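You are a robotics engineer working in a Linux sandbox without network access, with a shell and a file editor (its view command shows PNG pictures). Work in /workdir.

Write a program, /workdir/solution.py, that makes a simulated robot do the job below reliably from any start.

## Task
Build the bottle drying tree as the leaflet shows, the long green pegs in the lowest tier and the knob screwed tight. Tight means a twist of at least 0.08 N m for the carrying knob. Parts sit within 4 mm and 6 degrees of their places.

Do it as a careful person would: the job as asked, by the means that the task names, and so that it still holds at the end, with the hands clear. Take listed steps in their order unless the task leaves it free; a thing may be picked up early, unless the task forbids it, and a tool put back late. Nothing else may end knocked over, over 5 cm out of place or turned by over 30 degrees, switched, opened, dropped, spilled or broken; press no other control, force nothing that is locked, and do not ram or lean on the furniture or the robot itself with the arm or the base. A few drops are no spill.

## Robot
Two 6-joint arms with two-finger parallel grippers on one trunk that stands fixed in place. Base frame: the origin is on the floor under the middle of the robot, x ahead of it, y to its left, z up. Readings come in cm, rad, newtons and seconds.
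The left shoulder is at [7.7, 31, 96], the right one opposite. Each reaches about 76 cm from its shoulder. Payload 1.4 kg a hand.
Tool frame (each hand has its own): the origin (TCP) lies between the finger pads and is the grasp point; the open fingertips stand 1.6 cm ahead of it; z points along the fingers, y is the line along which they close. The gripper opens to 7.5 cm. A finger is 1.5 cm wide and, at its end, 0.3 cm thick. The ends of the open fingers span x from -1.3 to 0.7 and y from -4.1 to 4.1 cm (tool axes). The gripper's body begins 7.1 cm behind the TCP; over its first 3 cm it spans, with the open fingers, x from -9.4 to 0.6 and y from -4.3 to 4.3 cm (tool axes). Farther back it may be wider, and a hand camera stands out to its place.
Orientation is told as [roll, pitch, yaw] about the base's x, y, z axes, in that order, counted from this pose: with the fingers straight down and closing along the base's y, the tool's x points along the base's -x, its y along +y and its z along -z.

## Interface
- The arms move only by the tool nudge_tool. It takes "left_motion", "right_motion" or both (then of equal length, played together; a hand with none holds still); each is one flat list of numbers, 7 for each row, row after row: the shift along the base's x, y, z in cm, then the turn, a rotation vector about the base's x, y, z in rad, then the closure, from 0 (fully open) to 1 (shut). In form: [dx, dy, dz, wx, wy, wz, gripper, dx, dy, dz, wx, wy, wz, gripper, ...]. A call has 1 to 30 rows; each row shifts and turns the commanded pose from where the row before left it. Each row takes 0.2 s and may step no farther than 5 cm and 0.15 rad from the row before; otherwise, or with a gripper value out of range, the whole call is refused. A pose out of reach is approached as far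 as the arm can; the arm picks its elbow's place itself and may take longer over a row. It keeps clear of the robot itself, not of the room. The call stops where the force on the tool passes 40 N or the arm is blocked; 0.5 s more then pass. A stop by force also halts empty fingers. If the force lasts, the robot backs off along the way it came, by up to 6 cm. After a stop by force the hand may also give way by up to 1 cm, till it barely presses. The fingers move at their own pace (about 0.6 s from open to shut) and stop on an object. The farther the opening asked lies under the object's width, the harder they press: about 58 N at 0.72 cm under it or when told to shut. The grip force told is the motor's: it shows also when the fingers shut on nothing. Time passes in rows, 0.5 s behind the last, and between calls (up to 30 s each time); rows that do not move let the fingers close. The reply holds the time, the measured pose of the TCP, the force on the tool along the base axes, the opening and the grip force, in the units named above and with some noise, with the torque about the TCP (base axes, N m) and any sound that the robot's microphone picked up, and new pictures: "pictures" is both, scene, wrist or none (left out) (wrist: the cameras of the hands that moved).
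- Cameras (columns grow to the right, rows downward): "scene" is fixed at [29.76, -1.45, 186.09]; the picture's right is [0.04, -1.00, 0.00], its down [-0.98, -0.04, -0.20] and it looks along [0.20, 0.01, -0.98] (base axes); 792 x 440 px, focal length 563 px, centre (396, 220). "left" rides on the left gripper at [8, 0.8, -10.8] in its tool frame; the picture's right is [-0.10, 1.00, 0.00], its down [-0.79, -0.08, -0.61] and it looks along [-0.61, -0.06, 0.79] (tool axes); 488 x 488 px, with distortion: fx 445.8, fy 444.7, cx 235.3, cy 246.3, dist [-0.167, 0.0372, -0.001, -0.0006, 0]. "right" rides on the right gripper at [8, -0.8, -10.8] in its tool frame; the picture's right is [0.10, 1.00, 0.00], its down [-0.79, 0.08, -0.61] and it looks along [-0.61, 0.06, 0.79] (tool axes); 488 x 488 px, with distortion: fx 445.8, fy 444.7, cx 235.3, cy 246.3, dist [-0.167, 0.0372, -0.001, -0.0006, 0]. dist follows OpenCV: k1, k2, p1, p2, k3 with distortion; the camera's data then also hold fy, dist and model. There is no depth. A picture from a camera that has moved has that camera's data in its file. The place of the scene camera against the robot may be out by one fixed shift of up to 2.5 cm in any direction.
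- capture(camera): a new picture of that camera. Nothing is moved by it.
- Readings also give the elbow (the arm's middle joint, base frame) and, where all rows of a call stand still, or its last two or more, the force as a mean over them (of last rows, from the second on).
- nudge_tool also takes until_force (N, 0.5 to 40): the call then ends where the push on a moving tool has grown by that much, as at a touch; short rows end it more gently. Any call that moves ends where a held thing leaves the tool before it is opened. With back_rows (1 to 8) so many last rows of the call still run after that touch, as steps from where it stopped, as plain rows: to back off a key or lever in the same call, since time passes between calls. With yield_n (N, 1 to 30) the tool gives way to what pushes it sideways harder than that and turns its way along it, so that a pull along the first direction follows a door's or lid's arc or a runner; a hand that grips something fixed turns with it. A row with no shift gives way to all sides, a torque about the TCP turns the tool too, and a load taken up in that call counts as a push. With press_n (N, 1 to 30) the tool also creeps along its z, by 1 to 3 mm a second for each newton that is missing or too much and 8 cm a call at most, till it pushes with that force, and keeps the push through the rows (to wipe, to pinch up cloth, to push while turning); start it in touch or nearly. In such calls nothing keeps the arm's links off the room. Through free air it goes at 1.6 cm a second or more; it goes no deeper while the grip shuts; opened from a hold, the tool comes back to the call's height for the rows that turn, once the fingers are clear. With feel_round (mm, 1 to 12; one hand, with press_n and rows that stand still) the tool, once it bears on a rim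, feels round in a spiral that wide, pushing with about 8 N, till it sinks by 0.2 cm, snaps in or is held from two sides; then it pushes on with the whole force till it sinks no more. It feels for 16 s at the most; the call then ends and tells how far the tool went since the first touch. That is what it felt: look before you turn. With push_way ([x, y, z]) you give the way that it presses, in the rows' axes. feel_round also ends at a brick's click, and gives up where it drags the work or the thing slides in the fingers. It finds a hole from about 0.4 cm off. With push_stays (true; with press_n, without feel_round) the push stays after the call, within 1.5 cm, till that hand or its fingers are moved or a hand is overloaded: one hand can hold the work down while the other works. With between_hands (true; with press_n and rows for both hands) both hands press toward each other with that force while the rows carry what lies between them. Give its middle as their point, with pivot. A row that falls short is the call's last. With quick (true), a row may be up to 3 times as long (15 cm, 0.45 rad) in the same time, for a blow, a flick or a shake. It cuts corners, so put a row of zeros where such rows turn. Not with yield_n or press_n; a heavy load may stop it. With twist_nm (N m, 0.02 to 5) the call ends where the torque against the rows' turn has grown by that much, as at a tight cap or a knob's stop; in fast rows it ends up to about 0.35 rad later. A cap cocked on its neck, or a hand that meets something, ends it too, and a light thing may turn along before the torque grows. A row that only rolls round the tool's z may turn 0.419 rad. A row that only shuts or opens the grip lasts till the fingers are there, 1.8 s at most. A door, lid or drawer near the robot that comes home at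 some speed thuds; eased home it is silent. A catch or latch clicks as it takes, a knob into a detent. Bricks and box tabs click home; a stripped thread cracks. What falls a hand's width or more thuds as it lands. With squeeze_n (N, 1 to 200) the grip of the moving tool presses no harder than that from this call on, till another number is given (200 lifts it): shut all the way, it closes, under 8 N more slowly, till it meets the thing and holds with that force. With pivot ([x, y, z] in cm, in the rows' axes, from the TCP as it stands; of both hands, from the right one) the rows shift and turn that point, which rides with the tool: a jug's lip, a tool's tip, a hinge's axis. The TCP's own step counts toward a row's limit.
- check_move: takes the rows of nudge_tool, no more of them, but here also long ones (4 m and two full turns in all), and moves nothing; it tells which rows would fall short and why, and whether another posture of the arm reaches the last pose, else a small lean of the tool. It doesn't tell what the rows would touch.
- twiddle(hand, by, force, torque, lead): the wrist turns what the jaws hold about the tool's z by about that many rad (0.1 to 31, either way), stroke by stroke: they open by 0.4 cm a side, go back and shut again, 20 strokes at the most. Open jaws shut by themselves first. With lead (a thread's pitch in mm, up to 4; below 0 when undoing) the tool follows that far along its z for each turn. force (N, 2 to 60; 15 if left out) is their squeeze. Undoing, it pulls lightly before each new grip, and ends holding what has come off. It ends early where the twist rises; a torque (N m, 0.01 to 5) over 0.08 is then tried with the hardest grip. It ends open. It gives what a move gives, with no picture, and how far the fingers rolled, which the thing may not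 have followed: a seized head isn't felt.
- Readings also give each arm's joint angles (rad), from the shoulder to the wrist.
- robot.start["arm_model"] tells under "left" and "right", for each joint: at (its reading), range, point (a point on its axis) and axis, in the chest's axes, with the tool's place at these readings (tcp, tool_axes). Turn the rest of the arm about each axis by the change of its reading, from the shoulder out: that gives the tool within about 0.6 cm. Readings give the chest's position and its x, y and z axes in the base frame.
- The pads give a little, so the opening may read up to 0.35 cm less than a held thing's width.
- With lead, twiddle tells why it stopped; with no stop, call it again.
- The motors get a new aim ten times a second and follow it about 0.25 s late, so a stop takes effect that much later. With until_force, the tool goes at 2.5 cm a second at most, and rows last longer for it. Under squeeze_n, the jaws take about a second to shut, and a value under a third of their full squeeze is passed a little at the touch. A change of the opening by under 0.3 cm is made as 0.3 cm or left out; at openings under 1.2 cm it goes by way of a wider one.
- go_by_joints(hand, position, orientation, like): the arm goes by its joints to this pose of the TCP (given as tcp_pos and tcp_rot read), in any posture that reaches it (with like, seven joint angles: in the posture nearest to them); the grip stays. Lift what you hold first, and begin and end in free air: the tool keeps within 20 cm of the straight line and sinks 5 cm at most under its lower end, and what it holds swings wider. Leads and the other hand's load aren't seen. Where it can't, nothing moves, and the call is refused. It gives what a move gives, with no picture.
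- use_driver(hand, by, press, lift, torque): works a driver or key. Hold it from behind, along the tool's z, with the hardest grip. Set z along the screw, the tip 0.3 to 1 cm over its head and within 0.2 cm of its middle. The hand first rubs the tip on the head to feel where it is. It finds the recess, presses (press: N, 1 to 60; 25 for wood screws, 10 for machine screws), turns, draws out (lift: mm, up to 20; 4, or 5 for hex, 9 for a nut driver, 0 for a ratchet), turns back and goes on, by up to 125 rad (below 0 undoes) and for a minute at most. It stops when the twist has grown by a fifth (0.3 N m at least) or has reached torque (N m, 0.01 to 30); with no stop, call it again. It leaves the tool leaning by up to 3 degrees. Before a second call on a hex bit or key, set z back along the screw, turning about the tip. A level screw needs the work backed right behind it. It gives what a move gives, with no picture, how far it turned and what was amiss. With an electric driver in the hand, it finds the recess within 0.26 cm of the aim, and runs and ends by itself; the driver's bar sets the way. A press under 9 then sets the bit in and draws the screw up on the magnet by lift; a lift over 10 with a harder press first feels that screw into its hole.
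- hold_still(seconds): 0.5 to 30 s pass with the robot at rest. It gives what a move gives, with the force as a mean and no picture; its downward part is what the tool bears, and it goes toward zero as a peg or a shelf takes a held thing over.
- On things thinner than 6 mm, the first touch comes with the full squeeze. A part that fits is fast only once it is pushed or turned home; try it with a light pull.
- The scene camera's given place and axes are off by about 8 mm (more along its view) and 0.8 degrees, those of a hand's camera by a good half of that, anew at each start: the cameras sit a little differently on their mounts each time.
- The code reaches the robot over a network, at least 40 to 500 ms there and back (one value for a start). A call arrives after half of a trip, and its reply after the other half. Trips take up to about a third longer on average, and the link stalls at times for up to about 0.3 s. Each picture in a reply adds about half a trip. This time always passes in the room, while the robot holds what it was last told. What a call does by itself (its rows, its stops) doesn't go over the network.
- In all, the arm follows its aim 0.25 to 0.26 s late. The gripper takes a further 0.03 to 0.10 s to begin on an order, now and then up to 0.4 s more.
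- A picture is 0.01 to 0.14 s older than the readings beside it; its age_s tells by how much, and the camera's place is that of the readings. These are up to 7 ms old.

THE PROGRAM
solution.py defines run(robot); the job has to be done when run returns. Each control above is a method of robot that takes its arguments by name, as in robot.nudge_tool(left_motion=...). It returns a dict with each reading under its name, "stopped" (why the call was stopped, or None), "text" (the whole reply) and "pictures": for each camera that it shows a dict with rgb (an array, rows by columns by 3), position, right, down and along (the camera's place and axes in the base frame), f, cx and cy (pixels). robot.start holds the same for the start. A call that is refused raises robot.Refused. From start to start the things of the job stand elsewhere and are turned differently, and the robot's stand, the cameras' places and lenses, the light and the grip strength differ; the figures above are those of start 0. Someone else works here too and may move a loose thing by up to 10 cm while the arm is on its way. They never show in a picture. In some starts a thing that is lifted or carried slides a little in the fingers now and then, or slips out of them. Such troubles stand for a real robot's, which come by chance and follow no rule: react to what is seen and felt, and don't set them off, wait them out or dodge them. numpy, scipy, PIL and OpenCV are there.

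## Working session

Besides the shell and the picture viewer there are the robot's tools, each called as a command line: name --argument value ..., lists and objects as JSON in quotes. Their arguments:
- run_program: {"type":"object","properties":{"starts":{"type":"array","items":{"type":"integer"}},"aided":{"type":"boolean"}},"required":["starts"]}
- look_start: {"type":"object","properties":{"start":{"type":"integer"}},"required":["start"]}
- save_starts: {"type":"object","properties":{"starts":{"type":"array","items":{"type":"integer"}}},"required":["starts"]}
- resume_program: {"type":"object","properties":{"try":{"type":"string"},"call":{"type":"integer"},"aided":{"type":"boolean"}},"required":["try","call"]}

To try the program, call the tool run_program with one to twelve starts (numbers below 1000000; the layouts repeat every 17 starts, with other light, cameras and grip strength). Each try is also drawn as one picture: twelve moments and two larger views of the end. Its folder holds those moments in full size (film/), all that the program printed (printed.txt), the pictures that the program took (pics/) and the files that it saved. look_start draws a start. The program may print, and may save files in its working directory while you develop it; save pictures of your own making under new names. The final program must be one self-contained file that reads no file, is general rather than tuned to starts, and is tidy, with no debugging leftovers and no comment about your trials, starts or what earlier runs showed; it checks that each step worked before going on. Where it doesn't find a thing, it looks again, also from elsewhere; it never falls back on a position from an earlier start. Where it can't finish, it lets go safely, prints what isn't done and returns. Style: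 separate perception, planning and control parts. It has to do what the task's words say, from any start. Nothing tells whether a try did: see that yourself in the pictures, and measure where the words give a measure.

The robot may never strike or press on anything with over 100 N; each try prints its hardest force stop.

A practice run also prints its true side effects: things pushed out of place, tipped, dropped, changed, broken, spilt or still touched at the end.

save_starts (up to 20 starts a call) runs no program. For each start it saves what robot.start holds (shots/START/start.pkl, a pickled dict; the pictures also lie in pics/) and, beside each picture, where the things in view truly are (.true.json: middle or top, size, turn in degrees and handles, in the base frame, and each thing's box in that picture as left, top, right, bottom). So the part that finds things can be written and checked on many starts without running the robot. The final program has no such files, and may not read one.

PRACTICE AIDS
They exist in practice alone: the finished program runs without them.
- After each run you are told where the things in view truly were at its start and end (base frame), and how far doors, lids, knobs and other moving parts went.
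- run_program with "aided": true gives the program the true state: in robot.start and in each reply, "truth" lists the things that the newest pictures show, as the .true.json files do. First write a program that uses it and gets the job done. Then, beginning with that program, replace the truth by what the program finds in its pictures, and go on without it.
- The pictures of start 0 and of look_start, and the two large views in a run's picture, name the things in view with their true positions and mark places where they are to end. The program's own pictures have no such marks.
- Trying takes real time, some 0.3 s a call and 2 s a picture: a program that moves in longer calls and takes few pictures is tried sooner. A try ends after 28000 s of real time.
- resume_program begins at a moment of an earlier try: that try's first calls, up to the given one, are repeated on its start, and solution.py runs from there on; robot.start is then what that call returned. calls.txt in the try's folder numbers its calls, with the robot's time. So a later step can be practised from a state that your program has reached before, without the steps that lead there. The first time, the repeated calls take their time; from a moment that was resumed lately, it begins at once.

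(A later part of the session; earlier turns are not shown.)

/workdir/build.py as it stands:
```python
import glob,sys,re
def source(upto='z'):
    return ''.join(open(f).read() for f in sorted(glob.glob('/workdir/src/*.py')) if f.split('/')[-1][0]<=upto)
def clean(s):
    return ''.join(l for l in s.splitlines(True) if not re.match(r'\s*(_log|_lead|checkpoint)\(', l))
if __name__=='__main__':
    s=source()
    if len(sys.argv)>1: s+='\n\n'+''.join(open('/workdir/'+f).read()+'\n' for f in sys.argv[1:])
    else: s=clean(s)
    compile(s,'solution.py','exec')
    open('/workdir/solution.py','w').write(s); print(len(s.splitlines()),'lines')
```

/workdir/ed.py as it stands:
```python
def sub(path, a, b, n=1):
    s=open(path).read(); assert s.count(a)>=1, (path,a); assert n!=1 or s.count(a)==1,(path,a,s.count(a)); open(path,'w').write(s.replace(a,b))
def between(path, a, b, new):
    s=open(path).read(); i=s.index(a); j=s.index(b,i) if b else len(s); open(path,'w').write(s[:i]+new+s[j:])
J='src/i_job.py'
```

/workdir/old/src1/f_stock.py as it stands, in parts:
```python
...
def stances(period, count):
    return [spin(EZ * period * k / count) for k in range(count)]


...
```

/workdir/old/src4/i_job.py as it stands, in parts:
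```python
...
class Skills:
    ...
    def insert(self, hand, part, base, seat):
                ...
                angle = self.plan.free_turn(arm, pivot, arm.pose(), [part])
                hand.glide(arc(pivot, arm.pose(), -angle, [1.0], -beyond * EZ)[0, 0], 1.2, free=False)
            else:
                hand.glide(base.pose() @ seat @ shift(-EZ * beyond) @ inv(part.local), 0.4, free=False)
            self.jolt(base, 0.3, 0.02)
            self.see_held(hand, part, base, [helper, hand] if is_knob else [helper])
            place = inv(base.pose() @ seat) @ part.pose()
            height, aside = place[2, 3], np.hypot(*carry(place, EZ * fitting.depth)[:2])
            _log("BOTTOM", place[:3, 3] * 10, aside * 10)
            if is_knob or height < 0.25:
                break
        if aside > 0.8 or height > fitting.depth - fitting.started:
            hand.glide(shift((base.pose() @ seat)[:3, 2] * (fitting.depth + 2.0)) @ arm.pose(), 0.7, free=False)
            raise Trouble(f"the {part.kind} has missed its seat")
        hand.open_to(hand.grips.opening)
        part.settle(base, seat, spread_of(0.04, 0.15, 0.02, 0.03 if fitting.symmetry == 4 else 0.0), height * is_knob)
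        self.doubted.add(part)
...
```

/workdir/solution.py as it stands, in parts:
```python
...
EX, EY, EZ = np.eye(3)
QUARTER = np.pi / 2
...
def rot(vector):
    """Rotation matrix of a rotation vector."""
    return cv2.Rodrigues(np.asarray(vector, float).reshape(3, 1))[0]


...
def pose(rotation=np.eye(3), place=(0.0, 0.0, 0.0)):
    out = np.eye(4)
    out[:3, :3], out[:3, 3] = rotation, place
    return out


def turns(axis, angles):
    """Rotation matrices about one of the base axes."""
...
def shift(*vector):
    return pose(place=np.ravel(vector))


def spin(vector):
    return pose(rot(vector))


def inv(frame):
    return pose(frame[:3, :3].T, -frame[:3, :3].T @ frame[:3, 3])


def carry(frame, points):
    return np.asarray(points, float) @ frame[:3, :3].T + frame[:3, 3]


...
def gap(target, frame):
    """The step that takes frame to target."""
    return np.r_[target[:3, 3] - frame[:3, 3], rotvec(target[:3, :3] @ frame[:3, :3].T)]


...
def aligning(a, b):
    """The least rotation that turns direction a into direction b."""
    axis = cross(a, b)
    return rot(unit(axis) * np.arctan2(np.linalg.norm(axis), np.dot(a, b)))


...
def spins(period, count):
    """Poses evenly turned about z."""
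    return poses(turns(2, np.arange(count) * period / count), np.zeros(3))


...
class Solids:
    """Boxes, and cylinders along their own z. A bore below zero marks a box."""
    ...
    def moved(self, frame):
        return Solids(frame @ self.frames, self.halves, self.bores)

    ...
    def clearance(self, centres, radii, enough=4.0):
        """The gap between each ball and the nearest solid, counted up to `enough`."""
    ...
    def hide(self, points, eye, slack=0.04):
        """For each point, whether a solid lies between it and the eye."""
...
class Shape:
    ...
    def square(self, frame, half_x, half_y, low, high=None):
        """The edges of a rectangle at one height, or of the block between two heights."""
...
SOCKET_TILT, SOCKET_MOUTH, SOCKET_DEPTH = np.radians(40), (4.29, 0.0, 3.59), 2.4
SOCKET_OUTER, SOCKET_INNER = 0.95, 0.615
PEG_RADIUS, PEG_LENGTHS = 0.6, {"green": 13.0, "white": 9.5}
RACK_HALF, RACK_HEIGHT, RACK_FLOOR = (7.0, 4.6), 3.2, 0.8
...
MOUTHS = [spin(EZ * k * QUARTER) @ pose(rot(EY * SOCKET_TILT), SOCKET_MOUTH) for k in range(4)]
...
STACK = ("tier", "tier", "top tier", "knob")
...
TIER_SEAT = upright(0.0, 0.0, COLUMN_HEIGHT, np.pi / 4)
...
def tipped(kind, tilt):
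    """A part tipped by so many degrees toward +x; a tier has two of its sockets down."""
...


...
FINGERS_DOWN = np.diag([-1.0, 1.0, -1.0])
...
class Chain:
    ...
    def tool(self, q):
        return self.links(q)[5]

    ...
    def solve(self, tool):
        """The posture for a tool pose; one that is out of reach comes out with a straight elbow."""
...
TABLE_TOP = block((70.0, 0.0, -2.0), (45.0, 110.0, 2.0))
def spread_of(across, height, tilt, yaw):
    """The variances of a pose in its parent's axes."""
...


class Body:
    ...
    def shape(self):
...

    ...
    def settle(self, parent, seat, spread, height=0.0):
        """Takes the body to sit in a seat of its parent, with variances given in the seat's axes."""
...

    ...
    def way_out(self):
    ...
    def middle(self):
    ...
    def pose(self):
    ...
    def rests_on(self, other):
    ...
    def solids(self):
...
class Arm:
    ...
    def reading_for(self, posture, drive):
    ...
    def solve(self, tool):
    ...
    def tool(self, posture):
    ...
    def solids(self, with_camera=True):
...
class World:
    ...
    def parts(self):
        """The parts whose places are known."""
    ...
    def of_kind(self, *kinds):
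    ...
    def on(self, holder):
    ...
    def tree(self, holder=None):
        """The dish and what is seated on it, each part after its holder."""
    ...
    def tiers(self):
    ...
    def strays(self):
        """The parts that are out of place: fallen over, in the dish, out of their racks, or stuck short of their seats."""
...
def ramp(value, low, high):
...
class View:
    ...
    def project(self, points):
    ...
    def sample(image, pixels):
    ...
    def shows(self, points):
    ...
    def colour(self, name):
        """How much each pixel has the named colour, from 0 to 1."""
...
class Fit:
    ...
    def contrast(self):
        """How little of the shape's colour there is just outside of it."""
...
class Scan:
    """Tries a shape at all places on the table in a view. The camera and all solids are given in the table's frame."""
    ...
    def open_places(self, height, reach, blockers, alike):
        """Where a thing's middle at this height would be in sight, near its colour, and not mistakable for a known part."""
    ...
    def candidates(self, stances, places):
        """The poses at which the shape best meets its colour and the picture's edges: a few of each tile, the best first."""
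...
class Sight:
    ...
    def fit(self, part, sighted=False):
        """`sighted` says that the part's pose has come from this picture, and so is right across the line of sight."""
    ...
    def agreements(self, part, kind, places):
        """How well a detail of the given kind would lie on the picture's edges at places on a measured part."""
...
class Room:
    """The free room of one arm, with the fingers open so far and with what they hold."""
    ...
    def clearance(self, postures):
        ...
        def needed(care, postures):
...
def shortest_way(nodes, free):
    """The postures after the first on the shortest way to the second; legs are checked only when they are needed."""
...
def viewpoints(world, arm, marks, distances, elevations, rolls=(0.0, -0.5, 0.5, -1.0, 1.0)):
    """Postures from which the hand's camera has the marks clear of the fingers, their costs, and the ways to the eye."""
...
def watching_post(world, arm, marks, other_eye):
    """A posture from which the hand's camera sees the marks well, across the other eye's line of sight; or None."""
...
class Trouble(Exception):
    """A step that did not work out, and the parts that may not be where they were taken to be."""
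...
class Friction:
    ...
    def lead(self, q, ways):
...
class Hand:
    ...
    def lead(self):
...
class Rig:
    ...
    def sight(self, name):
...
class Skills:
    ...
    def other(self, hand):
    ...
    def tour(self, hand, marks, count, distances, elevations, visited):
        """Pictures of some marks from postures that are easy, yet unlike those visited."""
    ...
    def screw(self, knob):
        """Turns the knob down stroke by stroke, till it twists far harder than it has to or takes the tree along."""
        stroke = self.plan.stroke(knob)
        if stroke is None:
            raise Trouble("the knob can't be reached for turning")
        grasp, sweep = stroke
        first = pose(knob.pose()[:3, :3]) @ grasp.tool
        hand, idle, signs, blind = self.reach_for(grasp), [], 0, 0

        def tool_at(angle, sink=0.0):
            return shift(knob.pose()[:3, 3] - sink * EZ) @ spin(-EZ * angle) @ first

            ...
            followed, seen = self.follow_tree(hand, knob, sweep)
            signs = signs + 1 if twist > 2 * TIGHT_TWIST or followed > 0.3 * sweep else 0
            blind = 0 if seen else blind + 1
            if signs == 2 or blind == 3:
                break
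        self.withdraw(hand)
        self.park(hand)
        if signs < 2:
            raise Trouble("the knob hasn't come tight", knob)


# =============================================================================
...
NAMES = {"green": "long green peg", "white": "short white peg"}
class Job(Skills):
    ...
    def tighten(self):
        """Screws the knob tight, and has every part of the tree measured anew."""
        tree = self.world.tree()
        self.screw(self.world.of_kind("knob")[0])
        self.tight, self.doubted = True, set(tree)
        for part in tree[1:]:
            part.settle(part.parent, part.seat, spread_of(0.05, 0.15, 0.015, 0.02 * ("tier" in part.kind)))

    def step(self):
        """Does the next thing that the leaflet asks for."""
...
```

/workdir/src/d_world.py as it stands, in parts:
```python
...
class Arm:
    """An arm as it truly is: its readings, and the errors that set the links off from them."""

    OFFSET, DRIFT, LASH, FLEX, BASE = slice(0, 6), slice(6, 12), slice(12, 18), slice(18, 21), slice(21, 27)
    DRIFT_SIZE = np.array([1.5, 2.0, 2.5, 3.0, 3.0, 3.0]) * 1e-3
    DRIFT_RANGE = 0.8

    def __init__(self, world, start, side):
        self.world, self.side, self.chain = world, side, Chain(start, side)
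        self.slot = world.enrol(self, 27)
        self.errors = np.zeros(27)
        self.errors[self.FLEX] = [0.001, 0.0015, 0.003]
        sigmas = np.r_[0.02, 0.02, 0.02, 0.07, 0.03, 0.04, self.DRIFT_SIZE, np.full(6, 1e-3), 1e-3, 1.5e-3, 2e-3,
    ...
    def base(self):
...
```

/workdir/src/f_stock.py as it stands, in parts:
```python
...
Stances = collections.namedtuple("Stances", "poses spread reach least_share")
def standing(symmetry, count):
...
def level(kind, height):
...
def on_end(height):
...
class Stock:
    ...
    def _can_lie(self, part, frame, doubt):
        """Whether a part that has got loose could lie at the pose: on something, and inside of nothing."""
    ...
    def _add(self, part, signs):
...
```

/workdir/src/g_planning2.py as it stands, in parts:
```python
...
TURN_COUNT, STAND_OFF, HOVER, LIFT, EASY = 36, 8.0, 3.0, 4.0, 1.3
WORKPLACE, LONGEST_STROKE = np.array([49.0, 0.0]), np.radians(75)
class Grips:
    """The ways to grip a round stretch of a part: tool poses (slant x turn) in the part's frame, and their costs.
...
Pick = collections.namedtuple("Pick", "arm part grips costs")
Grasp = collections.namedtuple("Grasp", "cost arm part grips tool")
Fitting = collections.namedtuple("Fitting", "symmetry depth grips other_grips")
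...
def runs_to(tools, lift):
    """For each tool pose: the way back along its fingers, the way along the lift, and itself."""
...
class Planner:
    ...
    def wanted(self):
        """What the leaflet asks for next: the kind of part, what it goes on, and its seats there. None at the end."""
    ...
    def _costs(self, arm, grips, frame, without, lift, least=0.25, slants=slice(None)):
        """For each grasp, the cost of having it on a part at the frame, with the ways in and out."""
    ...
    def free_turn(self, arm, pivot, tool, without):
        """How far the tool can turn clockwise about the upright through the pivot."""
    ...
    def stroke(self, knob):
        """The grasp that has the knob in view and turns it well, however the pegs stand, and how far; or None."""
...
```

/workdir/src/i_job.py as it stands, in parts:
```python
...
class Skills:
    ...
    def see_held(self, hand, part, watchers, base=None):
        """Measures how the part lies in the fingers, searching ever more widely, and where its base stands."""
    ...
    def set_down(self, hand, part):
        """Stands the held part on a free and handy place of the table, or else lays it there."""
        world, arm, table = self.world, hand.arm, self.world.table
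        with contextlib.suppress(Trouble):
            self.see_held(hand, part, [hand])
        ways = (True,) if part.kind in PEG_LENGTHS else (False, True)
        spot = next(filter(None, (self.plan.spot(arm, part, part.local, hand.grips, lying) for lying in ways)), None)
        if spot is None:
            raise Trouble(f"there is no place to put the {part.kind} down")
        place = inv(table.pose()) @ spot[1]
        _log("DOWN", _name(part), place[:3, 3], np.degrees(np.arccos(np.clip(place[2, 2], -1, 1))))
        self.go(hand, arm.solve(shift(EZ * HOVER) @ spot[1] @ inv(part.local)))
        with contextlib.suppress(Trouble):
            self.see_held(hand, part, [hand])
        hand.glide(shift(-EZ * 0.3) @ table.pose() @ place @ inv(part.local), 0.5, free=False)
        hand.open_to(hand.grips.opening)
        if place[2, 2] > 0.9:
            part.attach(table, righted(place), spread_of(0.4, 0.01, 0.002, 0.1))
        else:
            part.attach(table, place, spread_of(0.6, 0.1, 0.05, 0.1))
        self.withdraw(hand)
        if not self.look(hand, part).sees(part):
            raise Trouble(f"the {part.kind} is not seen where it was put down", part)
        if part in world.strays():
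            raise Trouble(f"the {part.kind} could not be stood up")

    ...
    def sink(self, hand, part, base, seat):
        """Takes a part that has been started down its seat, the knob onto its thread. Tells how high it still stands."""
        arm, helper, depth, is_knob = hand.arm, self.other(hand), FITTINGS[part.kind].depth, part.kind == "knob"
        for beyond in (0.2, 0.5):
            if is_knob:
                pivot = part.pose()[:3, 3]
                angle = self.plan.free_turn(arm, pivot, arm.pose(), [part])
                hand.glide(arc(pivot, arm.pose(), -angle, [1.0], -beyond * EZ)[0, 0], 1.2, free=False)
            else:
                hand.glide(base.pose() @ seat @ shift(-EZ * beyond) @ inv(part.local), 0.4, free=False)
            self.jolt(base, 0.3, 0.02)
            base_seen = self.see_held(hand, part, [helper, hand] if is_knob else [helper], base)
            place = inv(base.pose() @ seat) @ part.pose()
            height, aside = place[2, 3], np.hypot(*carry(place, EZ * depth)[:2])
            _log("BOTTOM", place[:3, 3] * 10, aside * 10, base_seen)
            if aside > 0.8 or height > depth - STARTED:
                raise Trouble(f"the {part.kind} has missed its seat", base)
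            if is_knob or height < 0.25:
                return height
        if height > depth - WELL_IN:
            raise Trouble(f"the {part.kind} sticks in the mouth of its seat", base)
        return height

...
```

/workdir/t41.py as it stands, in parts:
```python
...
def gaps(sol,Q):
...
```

```bash
cd /workdir && python3 - <<'EOF'
from ed import *
sub(J,'''base_seen = self.see_held(''','''self.see_held(''')
sub(J,''', aside * 10, base_seen)''',''', aside * 10)''')
sub('src/d_world.py','''    OFFSET, DRIFT, LASH, FLEX, BASE = slice(0, 6), slice(6, 12), slice(12, 18), slice(18, 21), slice(21, 27)
''','''    # The errors: six joint offsets, their drift, their backlash, the sag of three joints, and the pose of the base.
    OFFSET, DRIFT, FLEX, BASE = slice(0, 6), slice(6, 12), slice(18, 21), slice(21, 27)
''')
EOF
grep -n -B1 -A1 "" /dev/null; for f in src/*.py; do awk -v f=$f 'length>120 && $0 !~ /^ *_log/ {print f":"NR":"$0}' $f; done | sed 's/^src\///'
```

```text
b_parts.py:20:        return Solids(np.r_[self.frames, other.frames], np.r_[self.halves, other.halves], np.r_[self.bores, other.bores])
d_world.py:53:        return self is self.world.table or isinstance(self.parent, Arm) or (self.parent is not None and self.parent.placed)
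d_world.py:249:        """The parts that are out of place: fallen over, in the dish, out of their racks, or stuck short of their seats."""
e_vision.py:68:                             "wood": ramp((g - b) / (g + 6), 0.065, 0.115) * ramp(red, 0.36, 0.26) * ramp(red, -0.14, -0.08),
e_vision.py:79:            self._ridges = [np.maximum((xx - yy) * np.cos(a) + 2 * xy * np.sin(a), 0).astype(np.float32) / (xx + yy + 20)
e_vision.py:209:        return self.quality + 0.3 * tint + 0.5 * (self.quality if on_its_colour else self.contrast()) - 0.01 * self.surprise
e_vision.py:216:        around = around[~self.shape.solids.moved(self.frame).hide(2 * around, np.zeros(3), -0.3) & self.view.shows(around)]
e_vision.py:217:        return 1 - self.view.sample(self.view.colour(self.shape.colour), self.view.project(around)).mean() if len(around) else 0.0
e_vision.py:246:        distance = np.clip(self.eye[2] / max(-camera[2, 2], 0.1), 25.0, np.linalg.norm(self.eye - [55.0, 0.0, 0.0]) + 25.0)
e_vision.py:253:        """Where a thing's middle at this height would be in sight, near its colour, and not mistakable for a known part."""
e_vision.py:256:        middles = middles[self.view.shows(carry(self.inward, middles)) & (self.view.sample(near, self.pixels(middles)) > 0.3)]
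e_vision.py:261:        """The poses at which the shape best meets its colour and the picture's edges: a few of each tile, the best first."""
e_vision.py:268:                tint = self.view.sample(self.colour, self.pixels(here[:, None] + carry(stance, self.shape.core))).mean(1)
e_vision.py:327:        blockers = self.blockers(self.camera.pose(), [part]) + part.shape.solids.moved(self.fits[part].frame @ shift(-0.1 * EZ))
e_vision.py:333:        """Poses on the table at which the picture seems to show such a shape beside the known parts, the likeliest first."""
e_vision.py:336:        scan, height = Scan(self.view, inv(table) @ self.camera.pose(), shape), carry(stances[0], shape.core)[:, 2].mean()
e_vision.py:337:        return scan.candidates(stances, scan.open_places(height, reach, self.blockers(table), alike.moved(inv(table))))[:9]
f_stock.py:11:    return Stances(spins(2 * np.pi / symmetry, count), spread_of(4.0, 0.01, 0.002, 0.15 if count > 1 else 0.001), 92.0, 0.6)
f_stock.py:15:    return Stances(spins(2 * np.pi, 24 if tilt < 180 else 1) @ tipped(kind, tilt), spread_of(4.0, 0.7, 0.12, 0.15), 92.0, 0.4)
f_stock.py:26:STANCES = {"bare dish": [standing(1, 1)], "dish": [standing(1, 1)], "rack": [standing(2, 15)], "bare tier": [standing(4, 6)],
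f_stock.py:30:           **{kind: [level(kind, 0.9), level(kind, RACK_HEIGHT), on_end(0.0), on_end(RACK_HEIGHT)] for kind in PEG_LENGTHS}}
f_stock.py:51:        """Measures what stands on the table in the scene camera's picture, and gives up what has gone from its place in it."""
f_stock.py:77:            if fit and fit.sound and fit.share > least_share and self._can_lie(part, sight.camera.pose() @ fit.frame, 1.6):
f_stock.py:78:                mistaken = sum(np.linalg.norm(part.middle() - place) < 2.5 for kind, place in self.mistakes if kind == part.kind)
f_stock.py:96:        others = world.solids([each for each in world.parts if each.rests_on(part)]) + TABLE_TOP.moved(world.table.pose())
f_stock.py:159:                self._add(part, weight * np.r_[[sight.agreements(part, kind, [TIER_SEAT])[0] for kind in ("stud", "plug")]])
g_planning.py:54:                gaps[fine] = np.minimum(gaps[fine], self.clearance(stage[fine].reshape(-1, 6)).reshape(fine.sum(), -1).min(1))
g_planning.py:76:                                          for up in (0.0, 4.0, 9.0, 16.0, 26.0) for back in (0.0, 4.0, 9.0, 16.0) if up + back]))
g_planning.py:78:            drawn = np.linspace(*ends, count) + width * (random.normal(size=(count, 6)) * [0.25, 0.3, 0.3, 0.3, 0.3, 0.4]
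g_planning.py:82:            path = shortest_way(np.r_[ends, nodes[self.clearance(nodes) > needed(care, nodes)]], functools.partial(free, care))
g_planning.py:110:    """Postures from which the hand's camera has the marks clear of the fingers, their costs, and the ways to the eye."""
g_planning.py:116:    rotations, eyes = sights[way] @ turns(2, roll) @ FINGERS_DOWN @ aligning(ray, EZ), sights[way, :, 2] * distance[:, None]
g_planning.py:122:        costs[way == k] += 4 * blockers.hide(marks + 1.2 * sights[k, :, 2], marks.mean(0) + min(distances) * sights[k, :, 2]).mean()
g_planning.py:128:    postures, costs, eyes = viewpoints(world, arm, marks, (23.0, 28.0, 34.0, 42.0), (10, 20, 30, 40, 50, 65), (0.0, -0.6, 0.6, -1.2, 1.2))
g_planning2.py:14:    `slants` holds the slants in degrees for each distance of the grip from the TCP toward the fingertips. A part whose ends
g_planning2.py:33:    sockets = [Grips(mouth @ shift(-EZ * 0.6), 2 * SOCKET_OUTER, 3.6, 0, {0.0: range(-110, 111, 10)}) for mouth in MOUTHS]
g_planning2.py:48:    return Fitting(TURN_COUNT, SOCKET_DEPTH, Grips(shift(EZ * (length - 2.0)), 2 * PEG_RADIUS, 2.8, 8, {0.0: range(-5, 41, 5)}),
g_planning2.py:50:                    for height in (length - 2.5, length / 2) for flipped in (np.eye(4), pose(rot(EX * np.pi), EZ * length))])
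g_planning2.py:73:    return min((option for option in options if option and np.isfinite(option[0])), key=lambda option: option[0], default=None)
g_planning2.py:90:        return None if any(part.kind == "knob" for part in world.tree()) else (STACK[len(tiers)], tiers[-1], [TIER_SEAT])
g_planning2.py:96:        costs, room = np.full(grips.tools.shape[:2], np.inf), Room(self.world, arm, grips.opening, without, loaded=False)
g_planning2.py:101:        costs = costs + grips.costs + self.setbacks * (0.3 * self.random.random(costs.shape) + 0.7 * self.random.random())
g_planning2.py:102:        return Grasp(costs.min(), arm, part, grips, grips.flipped @ grips.tools[np.unravel_index(costs.argmin(), costs.shape)])
g_planning2.py:107:        picks = [Pick(arm, part, grips, self._costs(arm, grips, shift(grips.dip * EZ) @ part.pose() @ grips.flipped, [part],
g_planning2.py:133:            costs = room.costs(runs_to(base.pose() @ ways @ inv(part.local), (base.pose() @ seat)[:3, 2] * (depth + HOVER)), 0.0)
g_planning2.py:146:            stances = np.vstack([spin(EZ * yaw) @ tipped(part.kind, rest - raised) @ spins(2 * np.pi, count) for yaw, raised in ways])
g_planning2.py:155:        places = np.array([(x, y, 0.0) for x in np.arange(low[0], high[0] + 1, 2.5) for y in np.arange(low[1] - 6, high[1] + 7, 2.5)])
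g_planning2.py:159:        costs = (0.1 * (away - (36.0 if lying else 52.0))) ** 2 - 0.2 * gaps + 0.02 * np.linalg.norm((places - part.pose()[:3, 3])[:, :2], axis=1)
g_planning2.py:177:        """The grasp with which a part is best stood in a handier place or, if it is astray and can't wait, laid there."""
g_planning2.py:181:        pressing = [part for part in self.world.strays() if part.parent is self.world.dish or (wanted and wanted[0] == part.kind)]
g_planning2.py:184:                      if (grasp.part in pressing if lying else grasp.part.kind not in PEG_LENGTHS and grasp.tool[2, 2] < 0.1)]
g_planning2.py:205:        goals = np.array([(*(WORKPLACE + [x, y]), here[2]) for x in np.arange(0.0, 16.0) for y in np.arange(-9.0, 10.0)] + [here])
g_planning2.py:208:        fine = (gaps >= min(gaps[0, 0], 2.5) - 0.1).all(0) & (goals[:, 0] > min(self.world.area[0][0] + 2.0, here[0] - 0.1))
g_planning2.py:213:        """The turn of the tree after which `choose` gives the easiest grasp; 0 if none is much better than the present one."""
g_planning2.py:256:            ring = np.array([np.roll(costs, steps, 1) for steps in range(int(LONGEST_STROKE * TURN_COUNT / (2 * np.pi)) + 2)])
g_planning2.py:260:            costs[fine] += [3.0 * blockers.hide(marks, eye).mean() for eye in (frame @ grips.tools[fine] @ arm.camera.local)[:, :3, 3]]
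g_planning2.py:263:        return grasp and (grasp, min(self.free_turn(grasp.arm, frame[:3, 3], frame @ grasp.tool, [knob]) - 0.05, LONGEST_STROKE))
h_control.py:86:        """Goes through postures that lie a row apart. `free` says that nothing is touched, so friction can be learnt."""
h_control.py:94:                aims.append(arm.reading_for(here, drive) + np.where(turning, self.friction.lead(here, 0.8 * ways), lead))
h_control.py:105:        if free and (self.unsure or np.linalg.norm(gap(self.aim, arm.chain.tool(arm.reading + usual)) / self.ASTRAY) > 1):
h_control.py:127:        """Comes to the goal from a start close by, with every joint under way, which repeats better than a small step."""
i_job.py:66:        posture = watching_post(self.world, helper.arm, carry(frame, np.arange(5)[:, None] * EZ), hand.arm.camera.pose()[:3, 3])
i_job.py:117:        spread, axis = np.diag(np.square([0.25, 0.08, 0.25, 0.015, 0.05, 0.015])), (part.local @ hand.grips.handle)[:3, 2]
i_job.py:200:        """Takes a part that has been started down its seat, the knob onto its thread. Tells how high it still stands."""
i_job.py:236:        part.settle(base, seat, spread_of(0.04, 0.15 + abs(drop), 0.02 + 0.06 * abs(drop), 0.03 * ("tier" in part.kind)), height - drop)
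i_job.py:250:        for angle, drift in [(share * np.clip(angle, -QUARTER, QUARTER), share * drift) for share in (1.0, 0.7, 0.5, 0.3)]:
i_job.py:271:        """Measures the tree after a stroke on its knob. Tells how far it has turned along, and whether the knob was seen."""
i_job.py:361:            yield from self.tour(hand, marks, 3, np.array([23.0, 27.0, 33.0]) + 0.6 * min(part.shape.girth, 10.0), elevations, [])
i_job.py:491:                self.doubted.update(each for each in world.parts if each.shape.girth > 2 and np.linalg.norm(each.middle() - part.middle()) < 20)
i_job.py:526:        left = collections.Counter(NAMES.get(part.kind, part.kind) for part in self.world.kit[1:] if part.kind != "rack" and part not in tree)
```

```bash
cd /workdir && cp -r src old/src7 && cat > rewrap.py <<'EOF'
import textwrap
E = {}
def R(f, n, text, count=1): E.setdefault(f, []).append((n, count, text))
R('b_parts', 20, '''return Solids(np.r_[self.frames, other.frames], np.r_[self.halves, other.halves],
              np.r_[self.bores, other.bores])''')
R('d_world', 53, '''if self is self.world.table or isinstance(self.parent, Arm):
    return True
return self.parent is not None and self.parent.placed''')
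R('d_world', 249, '''"""The parts that are out of place: fallen over, in the dish, out of their racks, or short of their seats."""''')
R('e_vision', 68, '''"wood": (ramp((g - b) / (g + 6), 0.065, 0.115) * ramp(red, 0.36, 0.26)
         * ramp(red, -0.14, -0.08)),''')
R('e_vision', 79, '''self._ridges = [np.maximum((xx - yy) * np.cos(a) + 2 * xy * np.sin(a), 0).astype(np.float32)
                / (xx + yy + 20) for a in doubled.tolist()]''', 2)
R('e_vision', 209, '''distinct = self.quality if on_its_colour else self.contrast()
return self.quality + 0.3 * tint + 0.5 * distinct - 0.01 * self.surprise''')
R('e_vision', 216, '''beside = ~self.shape.solids.moved(self.frame).hide(2 * around, np.zeros(3), -0.3)
pixels = self.view.project(around[beside & self.view.shows(around)])
return 1 - self.view.sample(self.view.colour(self.shape.colour), pixels).mean() if len(pixels) else 0.0''', 2)
R('e_vision', 246, '''farthest = np.linalg.norm(self.eye - [55.0, 0.0, 0.0]) + 25.0
distance = np.clip(self.eye[2] / max(-camera[2, 2], 0.1), 25.0, farthest)''')
R('e_vision', 253, '''"""Where a thing's middle at this height would be in sight, near its colour, and apart from known parts."""''')
R('e_vision', 256, '''shown = self.view.shows(carry(self.inward, middles))
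middles = middles[shown & (self.view.sample(near, self.pixels(middles)) > 0.3)]''')
R('e_vision', 261, '''"""The poses at which the shape best meets its colour and the edges: a few of each tile, the best first."""''')
R('e_vision', 268, '''cores = here[:, None] + carry(stance, self.shape.core)
tint = self.view.sample(self.colour, self.pixels(cores)).mean(1)''')
R('e_vision', 327, '''itself = part.shape.solids.moved(self.fits[part].frame @ shift(-0.1 * EZ))
blockers = self.blockers(self.camera.pose(), [part]) + itself''')
R('e_vision', 333, '''"""Poses on the table at which the picture seems to show such a shape, the likeliest first."""''')
R('e_vision', 336, '''scan = Scan(self.view, inv(table) @ self.camera.pose(), shape)
height = carry(stances[0], shape.core)[:, 2].mean()
places = scan.open_places(height, reach, self.blockers(table), alike.moved(inv(table)))
return scan.candidates(stances, places)[:9]''', 2)
R('f_stock', 11, '''spread = spread_of(4.0, 0.01, 0.002, 0.15 if count > 1 else 0.001)
return Stances(spins(2 * np.pi / symmetry, count), spread, 92.0, 0.6)''')
R('f_stock', 15, '''spread = spread_of(4.0, 0.7, 0.12, 0.15)
return Stances(spins(2 * np.pi, 24 if tilt < 180 else 1) @ tipped(kind, tilt), spread, 92.0, 0.4)''')
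R('f_stock', 26, '''STANCES = {"bare dish": [standing(1, 1)], "dish": [standing(1, 1)],
           "rack": [standing(2, 15)], "bare tier": [standing(4, 6)],''')
R('f_stock', 30, '''**{kind: [level(kind, 0.9), level(kind, RACK_HEIGHT), on_end(0.0), on_end(RACK_HEIGHT)]
   for kind in PEG_LENGTHS}}''')
R('f_stock', 51, '''"""Measures what stands on the table in the scene camera's picture; gives up what has gone from its place."""''')
R('f_stock', 77, '''if (fit and fit.sound and fit.share > least_share
        and self._can_lie(part, sight.camera.pose() @ fit.frame, 1.6)):
    mistaken = sum(np.linalg.norm(part.middle() - place) < 2.5
                   for kind, place in self.mistakes if kind == part.kind)''', 2)
R('f_stock', 96, '''others = world.solids([each for each in world.parts if each.rests_on(part)])
others += TABLE_TOP.moved(world.table.pose())''')
R('f_stock', 159, '''signs = [sight.agreements(part, kind, [TIER_SEAT])[0] for kind in ("stud", "plug")]
self._add(part, weight * np.array(signs))''')
R('g_planning', 54, '''clearances = self.clearance(stage[fine].reshape(-1, 6)).reshape(fine.sum(), -1)
gaps[fine] = np.minimum(gaps[fine], clearances.min(1))''')
R('g_planning', 75, '''lifted = self.arm.solve(np.array([shift(EZ * up) @ tool @ shift(-EZ * back) for tool in self.arm.tool(ends)
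                                  for up in (0.0, 4.0, 9.0, 16.0, 26.0) for back in (0.0, 4.0, 9.0, 16.0)
                                  if up + back]))''', 2)
R('g_planning', 78, '''scatter = random.normal(size=(count, 6)) * [0.25, 0.3, 0.3, 0.3, 0.3, 0.4] - [0.0, 0.2, 0.0, 0.0, 0.0, 0.0]
drawn = np.linspace(*ends, count) + width * scatter''', 2)
R('g_planning', 82, '''nodes = nodes[self.clearance(nodes) > needed(care, nodes)]
path = shortest_way(np.r_[ends, nodes], functools.partial(free, care))''')
R('g_planning', 110, '''"""Postures from which the hand's camera has the marks clear of the fingers, their costs, and the eyes' offsets."""''')
R('g_planning', 116, '''rotations = sights[way] @ turns(2, roll) @ FINGERS_DOWN @ aligning(ray, EZ)
eyes = sights[way, :, 2] * distance[:, None]''')
R('g_planning', 122, '''out = sights[k, :, 2]
costs[way == k] += 4 * blockers.hide(marks + 1.2 * out, marks.mean(0) + min(distances) * out).mean()''')
R('g_planning', 128, '''postures, costs, eyes = viewpoints(world, arm, marks, (23.0, 28.0, 34.0, 42.0), (10, 20, 30, 40, 50, 65),
                                   (0.0, -0.6, 0.6, -1.2, 1.2))''')
R('g_planning2', 14, '''`slants` holds the slants in degrees for each distance of the grip from the TCP toward the fingertips. A part
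whose ends are alike may be taken `flipped`; with a `dip` the fingertips may go down onto what it lies on."""''', 2)
R('g_planning2', 33, '''sockets = [Grips(mouth @ shift(-EZ * 0.6), 2 * SOCKET_OUTER, 3.6, 0, {0.0: range(-110, 111, 10)})
           for mouth in MOUTHS]''')
R('g_planning2', 48, '''ends = np.eye(4), pose(rot(EX * np.pi), EZ * length)
return Fitting(TURN_COUNT, SOCKET_DEPTH,
               Grips(shift(EZ * (length - 2.0)), 2 * PEG_RADIUS, 2.8, 8, {0.0: range(-5, 41, 5)}),
               [Grips(shift(EZ * height), 2 * PEG_RADIUS, 2.3, 20, slants, flipped, 0.45)
                for height in (length - 2.5, length / 2) for flipped in ends])''', 3)
R('g_planning2', 73, '''possible = [option for option in options if option and np.isfinite(option[0])]
return min(possible, key=lambda option: option[0], default=None)''')
R('g_planning2', 90, '''if any(part.kind == "knob" for part in world.tree()):
    return None
return STACK[len(tiers)], tiers[-1], [TIER_SEAT]''')
R('g_planning2', 96, '''room = Room(self.world, arm, grips.opening, without, loaded=False)
costs = np.full(grips.tools.shape[:2], np.inf)''')
R('g_planning2', 101, '''whim = self.setbacks * (0.3 * self.random.random(costs.shape) + 0.7 * self.random.random())
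costs = costs + grips.costs + whim
best = np.unravel_index(costs.argmin(), costs.shape)
return Grasp(costs[best], arm, part, grips, grips.flipped @ grips.tools[best])''', 2)
R('g_planning2', 107, '''picks = [Pick(arm, part, grips, self._costs(arm, grips, shift(grips.dip * EZ) @ part.pose() @ grips.flipped,
                                            [part], LIFT * part.way_out(), least))''', 2)
R('g_planning2', 133, '''lift = (base.pose() @ seat)[:3, 2] * (depth + HOVER)
costs = room.costs(runs_to(base.pose() @ ways @ inv(part.local), lift), 0.0)''')
R('g_planning2', 146, '''stances = np.vstack([spin(EZ * yaw) @ tipped(part.kind, rest - raised) @ spins(2 * np.pi, count)
                     for yaw, raised in ways])''')
R('g_planning2', 155, '''places = np.array([(x, y, 0.0) for x in np.arange(low[0], high[0] + 1, 2.5)
                   for y in np.arange(low[1] - 6, high[1] + 7, 2.5)])''')
R('g_planning2', 159, '''haul = np.linalg.norm((places - part.pose()[:3, 3])[:, :2], axis=1)
costs = (0.1 * (away - (36.0 if lying else 52.0))) ** 2 - 0.2 * gaps + 0.02 * haul''')
R('g_planning2', 177, '''"""The grasp with which a part is best stood in a handier place, or laid there if it can't stay astray."""''')
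R('g_planning2', 181, '''pressing = [part for part in self.world.strays()
            if part.parent is self.world.dish or (wanted and wanted[0] == part.kind)]
to_stand = [grasp for grasp in grasps if grasp.part.kind not in PEG_LENGTHS and grasp.tool[2, 2] < 0.1]
to_lay = [grasp for grasp in grasps if grasp.part in pressing]
for lying, suited in ((False, to_stand), (True, to_lay)):''', 4)
R('g_planning2', 205, '''goals = [(*(WORKPLACE + [x, y]), here[2]) for x in np.arange(0.0, 16.0) for y in np.arange(-9.0, 10.0)]
goals = np.array(goals + [here])''')
R('g_planning2', 208, '''on_table = goals[:, 0] > min(self.world.area[0][0] + 2.0, here[0] - 0.1)
fine = on_table & (gaps >= min(gaps[0, 0], 2.5) - 0.1).all(0)''')
R('g_planning2', 213, '''"""The turn of the tree after which `choose` gives the easiest grasp; 0 if none clearly beats the present."""''')
R('g_planning2', 256, '''span = int(LONGEST_STROKE * TURN_COUNT / (2 * np.pi)) + 2
ring = np.array([np.roll(costs, steps, 1) for steps in range(span)])''')
R('g_planning2', 260, '''eyes = (frame @ grips.tools[fine] @ arm.camera.local)[:, :3, 3]
costs[fine] += [3.0 * blockers.hide(marks, eye).mean() for eye in eyes]''')
R('g_planning2', 263, '''if grasp is None:
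    return None
return grasp, min(self.free_turn(grasp.arm, frame[:3, 3], frame @ grasp.tool, [knob]) - 0.05, LONGEST_STROKE)''')
R('h_control', 86, '''"""Goes through postures a row apart. `free` says that nothing is touched, so friction can be learnt."""''')
R('h_control', 94, '''wound_up = np.where(turning, self.friction.lead(here, 0.8 * ways), lead)
aims.append(arm.reading_for(here, drive) + wound_up)''')
R('h_control', 105, '''astray = np.linalg.norm(gap(self.aim, arm.chain.tool(arm.reading + usual)) / self.ASTRAY) > 1
if free and (self.unsure or astray):''')
R('h_control', 127, '''"""Comes to the goal from close by with every joint under way, which repeats better than a small step."""''')
R('i_job', 66, '''marks = carry(frame, np.arange(5)[:, None] * EZ)
posture = watching_post(self.world, helper.arm, marks, hand.arm.camera.pose()[:3, 3])''')
R('i_job', 117, '''spread = np.diag(np.square([0.25, 0.08, 0.25, 0.015, 0.05, 0.015]))
axis = (part.local @ hand.grips.handle)[:3, 2]''')
R('i_job', 200, '''"""Takes a started part down its seat, the knob onto its thread. Tells how high it still stands."""''')
R('i_job', 236, '''spread = spread_of(0.04, 0.15 + abs(drop), 0.02 + 0.06 * abs(drop), 0.03 * ("tier" in part.kind))
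part.settle(base, seat, spread, height - drop)''')
R('i_job', 250, '''moves = [(share * np.clip(angle, -QUARTER, QUARTER), share * drift) for share in (1.0, 0.7, 0.5, 0.3)]
for angle, drift in moves:''')
R('i_job', 271, '''"""Measures the tree after a stroke. Tells how far it has turned along, and whether the knob was seen."""''')
R('i_job', 361, '''distances = np.array([23.0, 27.0, 33.0]) + 0.6 * min(part.shape.girth, 10.0)
yield from self.tour(hand, marks, 3, distances, elevations, [])''')
R('i_job', 491, '''self.doubted.update(each for each in world.parts
                    if each.shape.girth > 2 and np.linalg.norm(each.middle() - part.middle()) < 20)''')
R('i_job', 526, '''left = collections.Counter(NAMES.get(part.kind, part.kind) for part in self.world.kit[1:]
                           if part.kind != "rack" and part not in tree)''')
for f, edits in E.items():
    L = open(f'old/src7/{f}.py').read().split('\n')
    for n, count, text in sorted(edits, reverse=True):
        pad = L[n - 1][:len(L[n - 1]) - len(L[n - 1].lstrip())]
        if count > 1: print(f, n, 'REPLACED:', *[l.strip()[:60] for l in L[n - 1:n - 1 + count]], sep=' | ')
        L[n - 1:n - 1 + count] = textwrap.indent(text, pad).split('\n')
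    open(f'src/{f}.py', 'w').write('\n'.join(L))
EOF
python3 rewrap.py && python3 build.py && awk 'length>120 {print NR": "length": "$0}' solution.py; sed -n '/def fetching/,/return None/p' src/g_planning2.py; sed -n '/def _find/,/return True/p' src/f_stock.py
```

```text
e_vision | 336 | REPLACED: | scan, height = Scan(self.view, inv(table) @ self.camera.pose | return scan.candidates(stances, scan.open_places(height, rea
e_vision | 216 | REPLACED: | around = around[~self.shape.solids.moved(self.frame).hide(2  | return 1 - self.view.sample(self.view.colour(self.shape.colo
e_vision | 79 | REPLACED: | self._ridges = [np.maximum((xx - yy) * np.cos(a) + 2 * xy *  | for a in doubled.tolist()]
f_stock | 77 | REPLACED: | if fit and fit.sound and fit.share > least_share and self._c | mistaken = sum(np.linalg.norm(part.middle() - place) < 2.5 f
g_planning | 78 | REPLACED: | drawn = np.linspace(*ends, count) + width * (random.normal(s | - [0.0, 0.2, 0.0, 0.0, 0.0, 0.0])
g_planning | 75 | REPLACED: | lifted = self.arm.solve(np.array([shift(EZ * up) @ tool @ sh | for up in (0.0, 4.0, 9.0, 16.0, 26.0) for back in (0.0, 4.0,
g_planning2 | 181 | REPLACED: | pressing = [part for part in self.world.strays() if part.par | for lying in (False, True): | suited = [grasp for grasp in grasps | if (grasp.part in pressing if lying else grasp.part.kind not
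g_planning2 | 107 | REPLACED: | picks = [Pick(arm, part, grips, self._costs(arm, grips, shif | LIFT * part.way_out(), least))
g_planning2 | 101 | REPLACED: | costs = costs + grips.costs + self.setbacks * (0.3 * self.ra | return Grasp(costs.min(), arm, part, grips, grips.flipped @ 
g_planning2 | 48 | REPLACED: | return Fitting(TURN_COUNT, SOCKET_DEPTH, Grips(shift(EZ * (l | [Grips(shift(EZ * height), 2 * PEG_RADIUS, 2.3, 20, slants,  | for height in (length - 2.5, length / 2) for flipped in (np.
g_planning2 | 14 | REPLACED: | `slants` holds the slants in degrees for each distance of th | are alike may be taken `flipped`, and with a `dip` the finge
2480 lines
    def fetching(self, picks):
        """The grasp with which a part is best stood in a handier place, or laid there if it can't stay astray."""
        grasps = [self._grasp(arm, part, grips, np.where(np.arange(len(costs))[:, None] == slant, costs, np.inf))
                  for arm, part, grips, costs in picks for slant in np.flatnonzero(np.isfinite(costs).any(1))]
        wanted = self.wanted()
        pressing = [part for part in self.world.strays()
                    if part.parent is self.world.dish or (wanted and wanted[0] == part.kind)]
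        to_stand = [grasp for grasp in grasps if grasp.part.kind not in PEG_LENGTHS and grasp.tool[2, 2] < 0.1]
        to_lay = [grasp for grasp in grasps if grasp.part in pressing]
        for lying, suited in ((False, to_stand), (True, to_lay)):
            for grasp in sorted(suited, key=lambda grasp: grasp.cost)[:24]:
                if self.spot(grasp.arm, grasp.part, inv(grasp.tool), grasp.grips, lying):
                    return grasp
        return None
    def _find(self, sight, part):
        last, hint, best = part.local, part.middle(), (SURE, None)
        for put, sighted, least_share, rarity in list(self._guesses(sight, part)):
            put()
            doubt = 0.5 + 0.7 * np.sqrt(self.world.cov[part.slot, part.slot][2, 2])
            fit = self._can_lie(part, part.pose(), doubt) and sight.fit(part, sighted)
            if (fit and fit.sound and fit.share > least_share
                    and self._can_lie(part, sight.camera.pose() @ fit.frame, 1.6)):
                mistaken = sum(np.linalg.norm(part.middle() - place) < 2.5
                               for kind, place in self.mistakes if kind == part.kind)
                remote = max(np.linalg.norm(part.middle() - hint) - 25.0, 0.0) if self.world.area else 0.0
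                merit = self.sureness(fit, part) - 0.03 * rarity - 0.15 * mistaken - 0.002 * remote
                best = max(best, (merit, put, sighted), key=lambda guess: guess[0])
        if best[1] is None:
            part.attach(None, last, 0.0)
            return False
        best[1]()
        _log("ADOPT", DEV["calls"], _name(part), round(best[0], 2), part.middle(), part.pose()[:3, 2], part.seat is not None)
        sight.measure(part, best[2])
        self.finds[part] = part.middle()
        return True
```

```bash
cd /workdir && python3 - <<'EOF'
from ed import *
sub(J,'''        """Turns the knob down stroke by stroke, till it twists far harder than it has to or takes the tree along."""
''','''        """Turns the knob down stroke by stroke, till it twists far harder than it has to or takes the tree along.
        Tells the twist of the last stroke."""
''')
sub(J,'''            raise Trouble("the knob hasn't come tight", knob)
''','''            raise Trouble("the knob hasn't come tight", knob)
        return twist
''')
sub(J,'''        self.screw(self.world.of_kind("knob")[0])
''','''        twist = self.screw(self.world.of_kind("knob")[0])
        print(f"The knob has been turned home with a twist of {twist:.2f} N m.")
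''')
EOF
python3 build.py && awk 'length>120' solution.py; grep -c "_log\|checkpoint" solution.py; python3 -c "
import solution; print('imports fine')"; cp solution.py old/clean1.py
```

```text
2483 lines
0
imports fine
```

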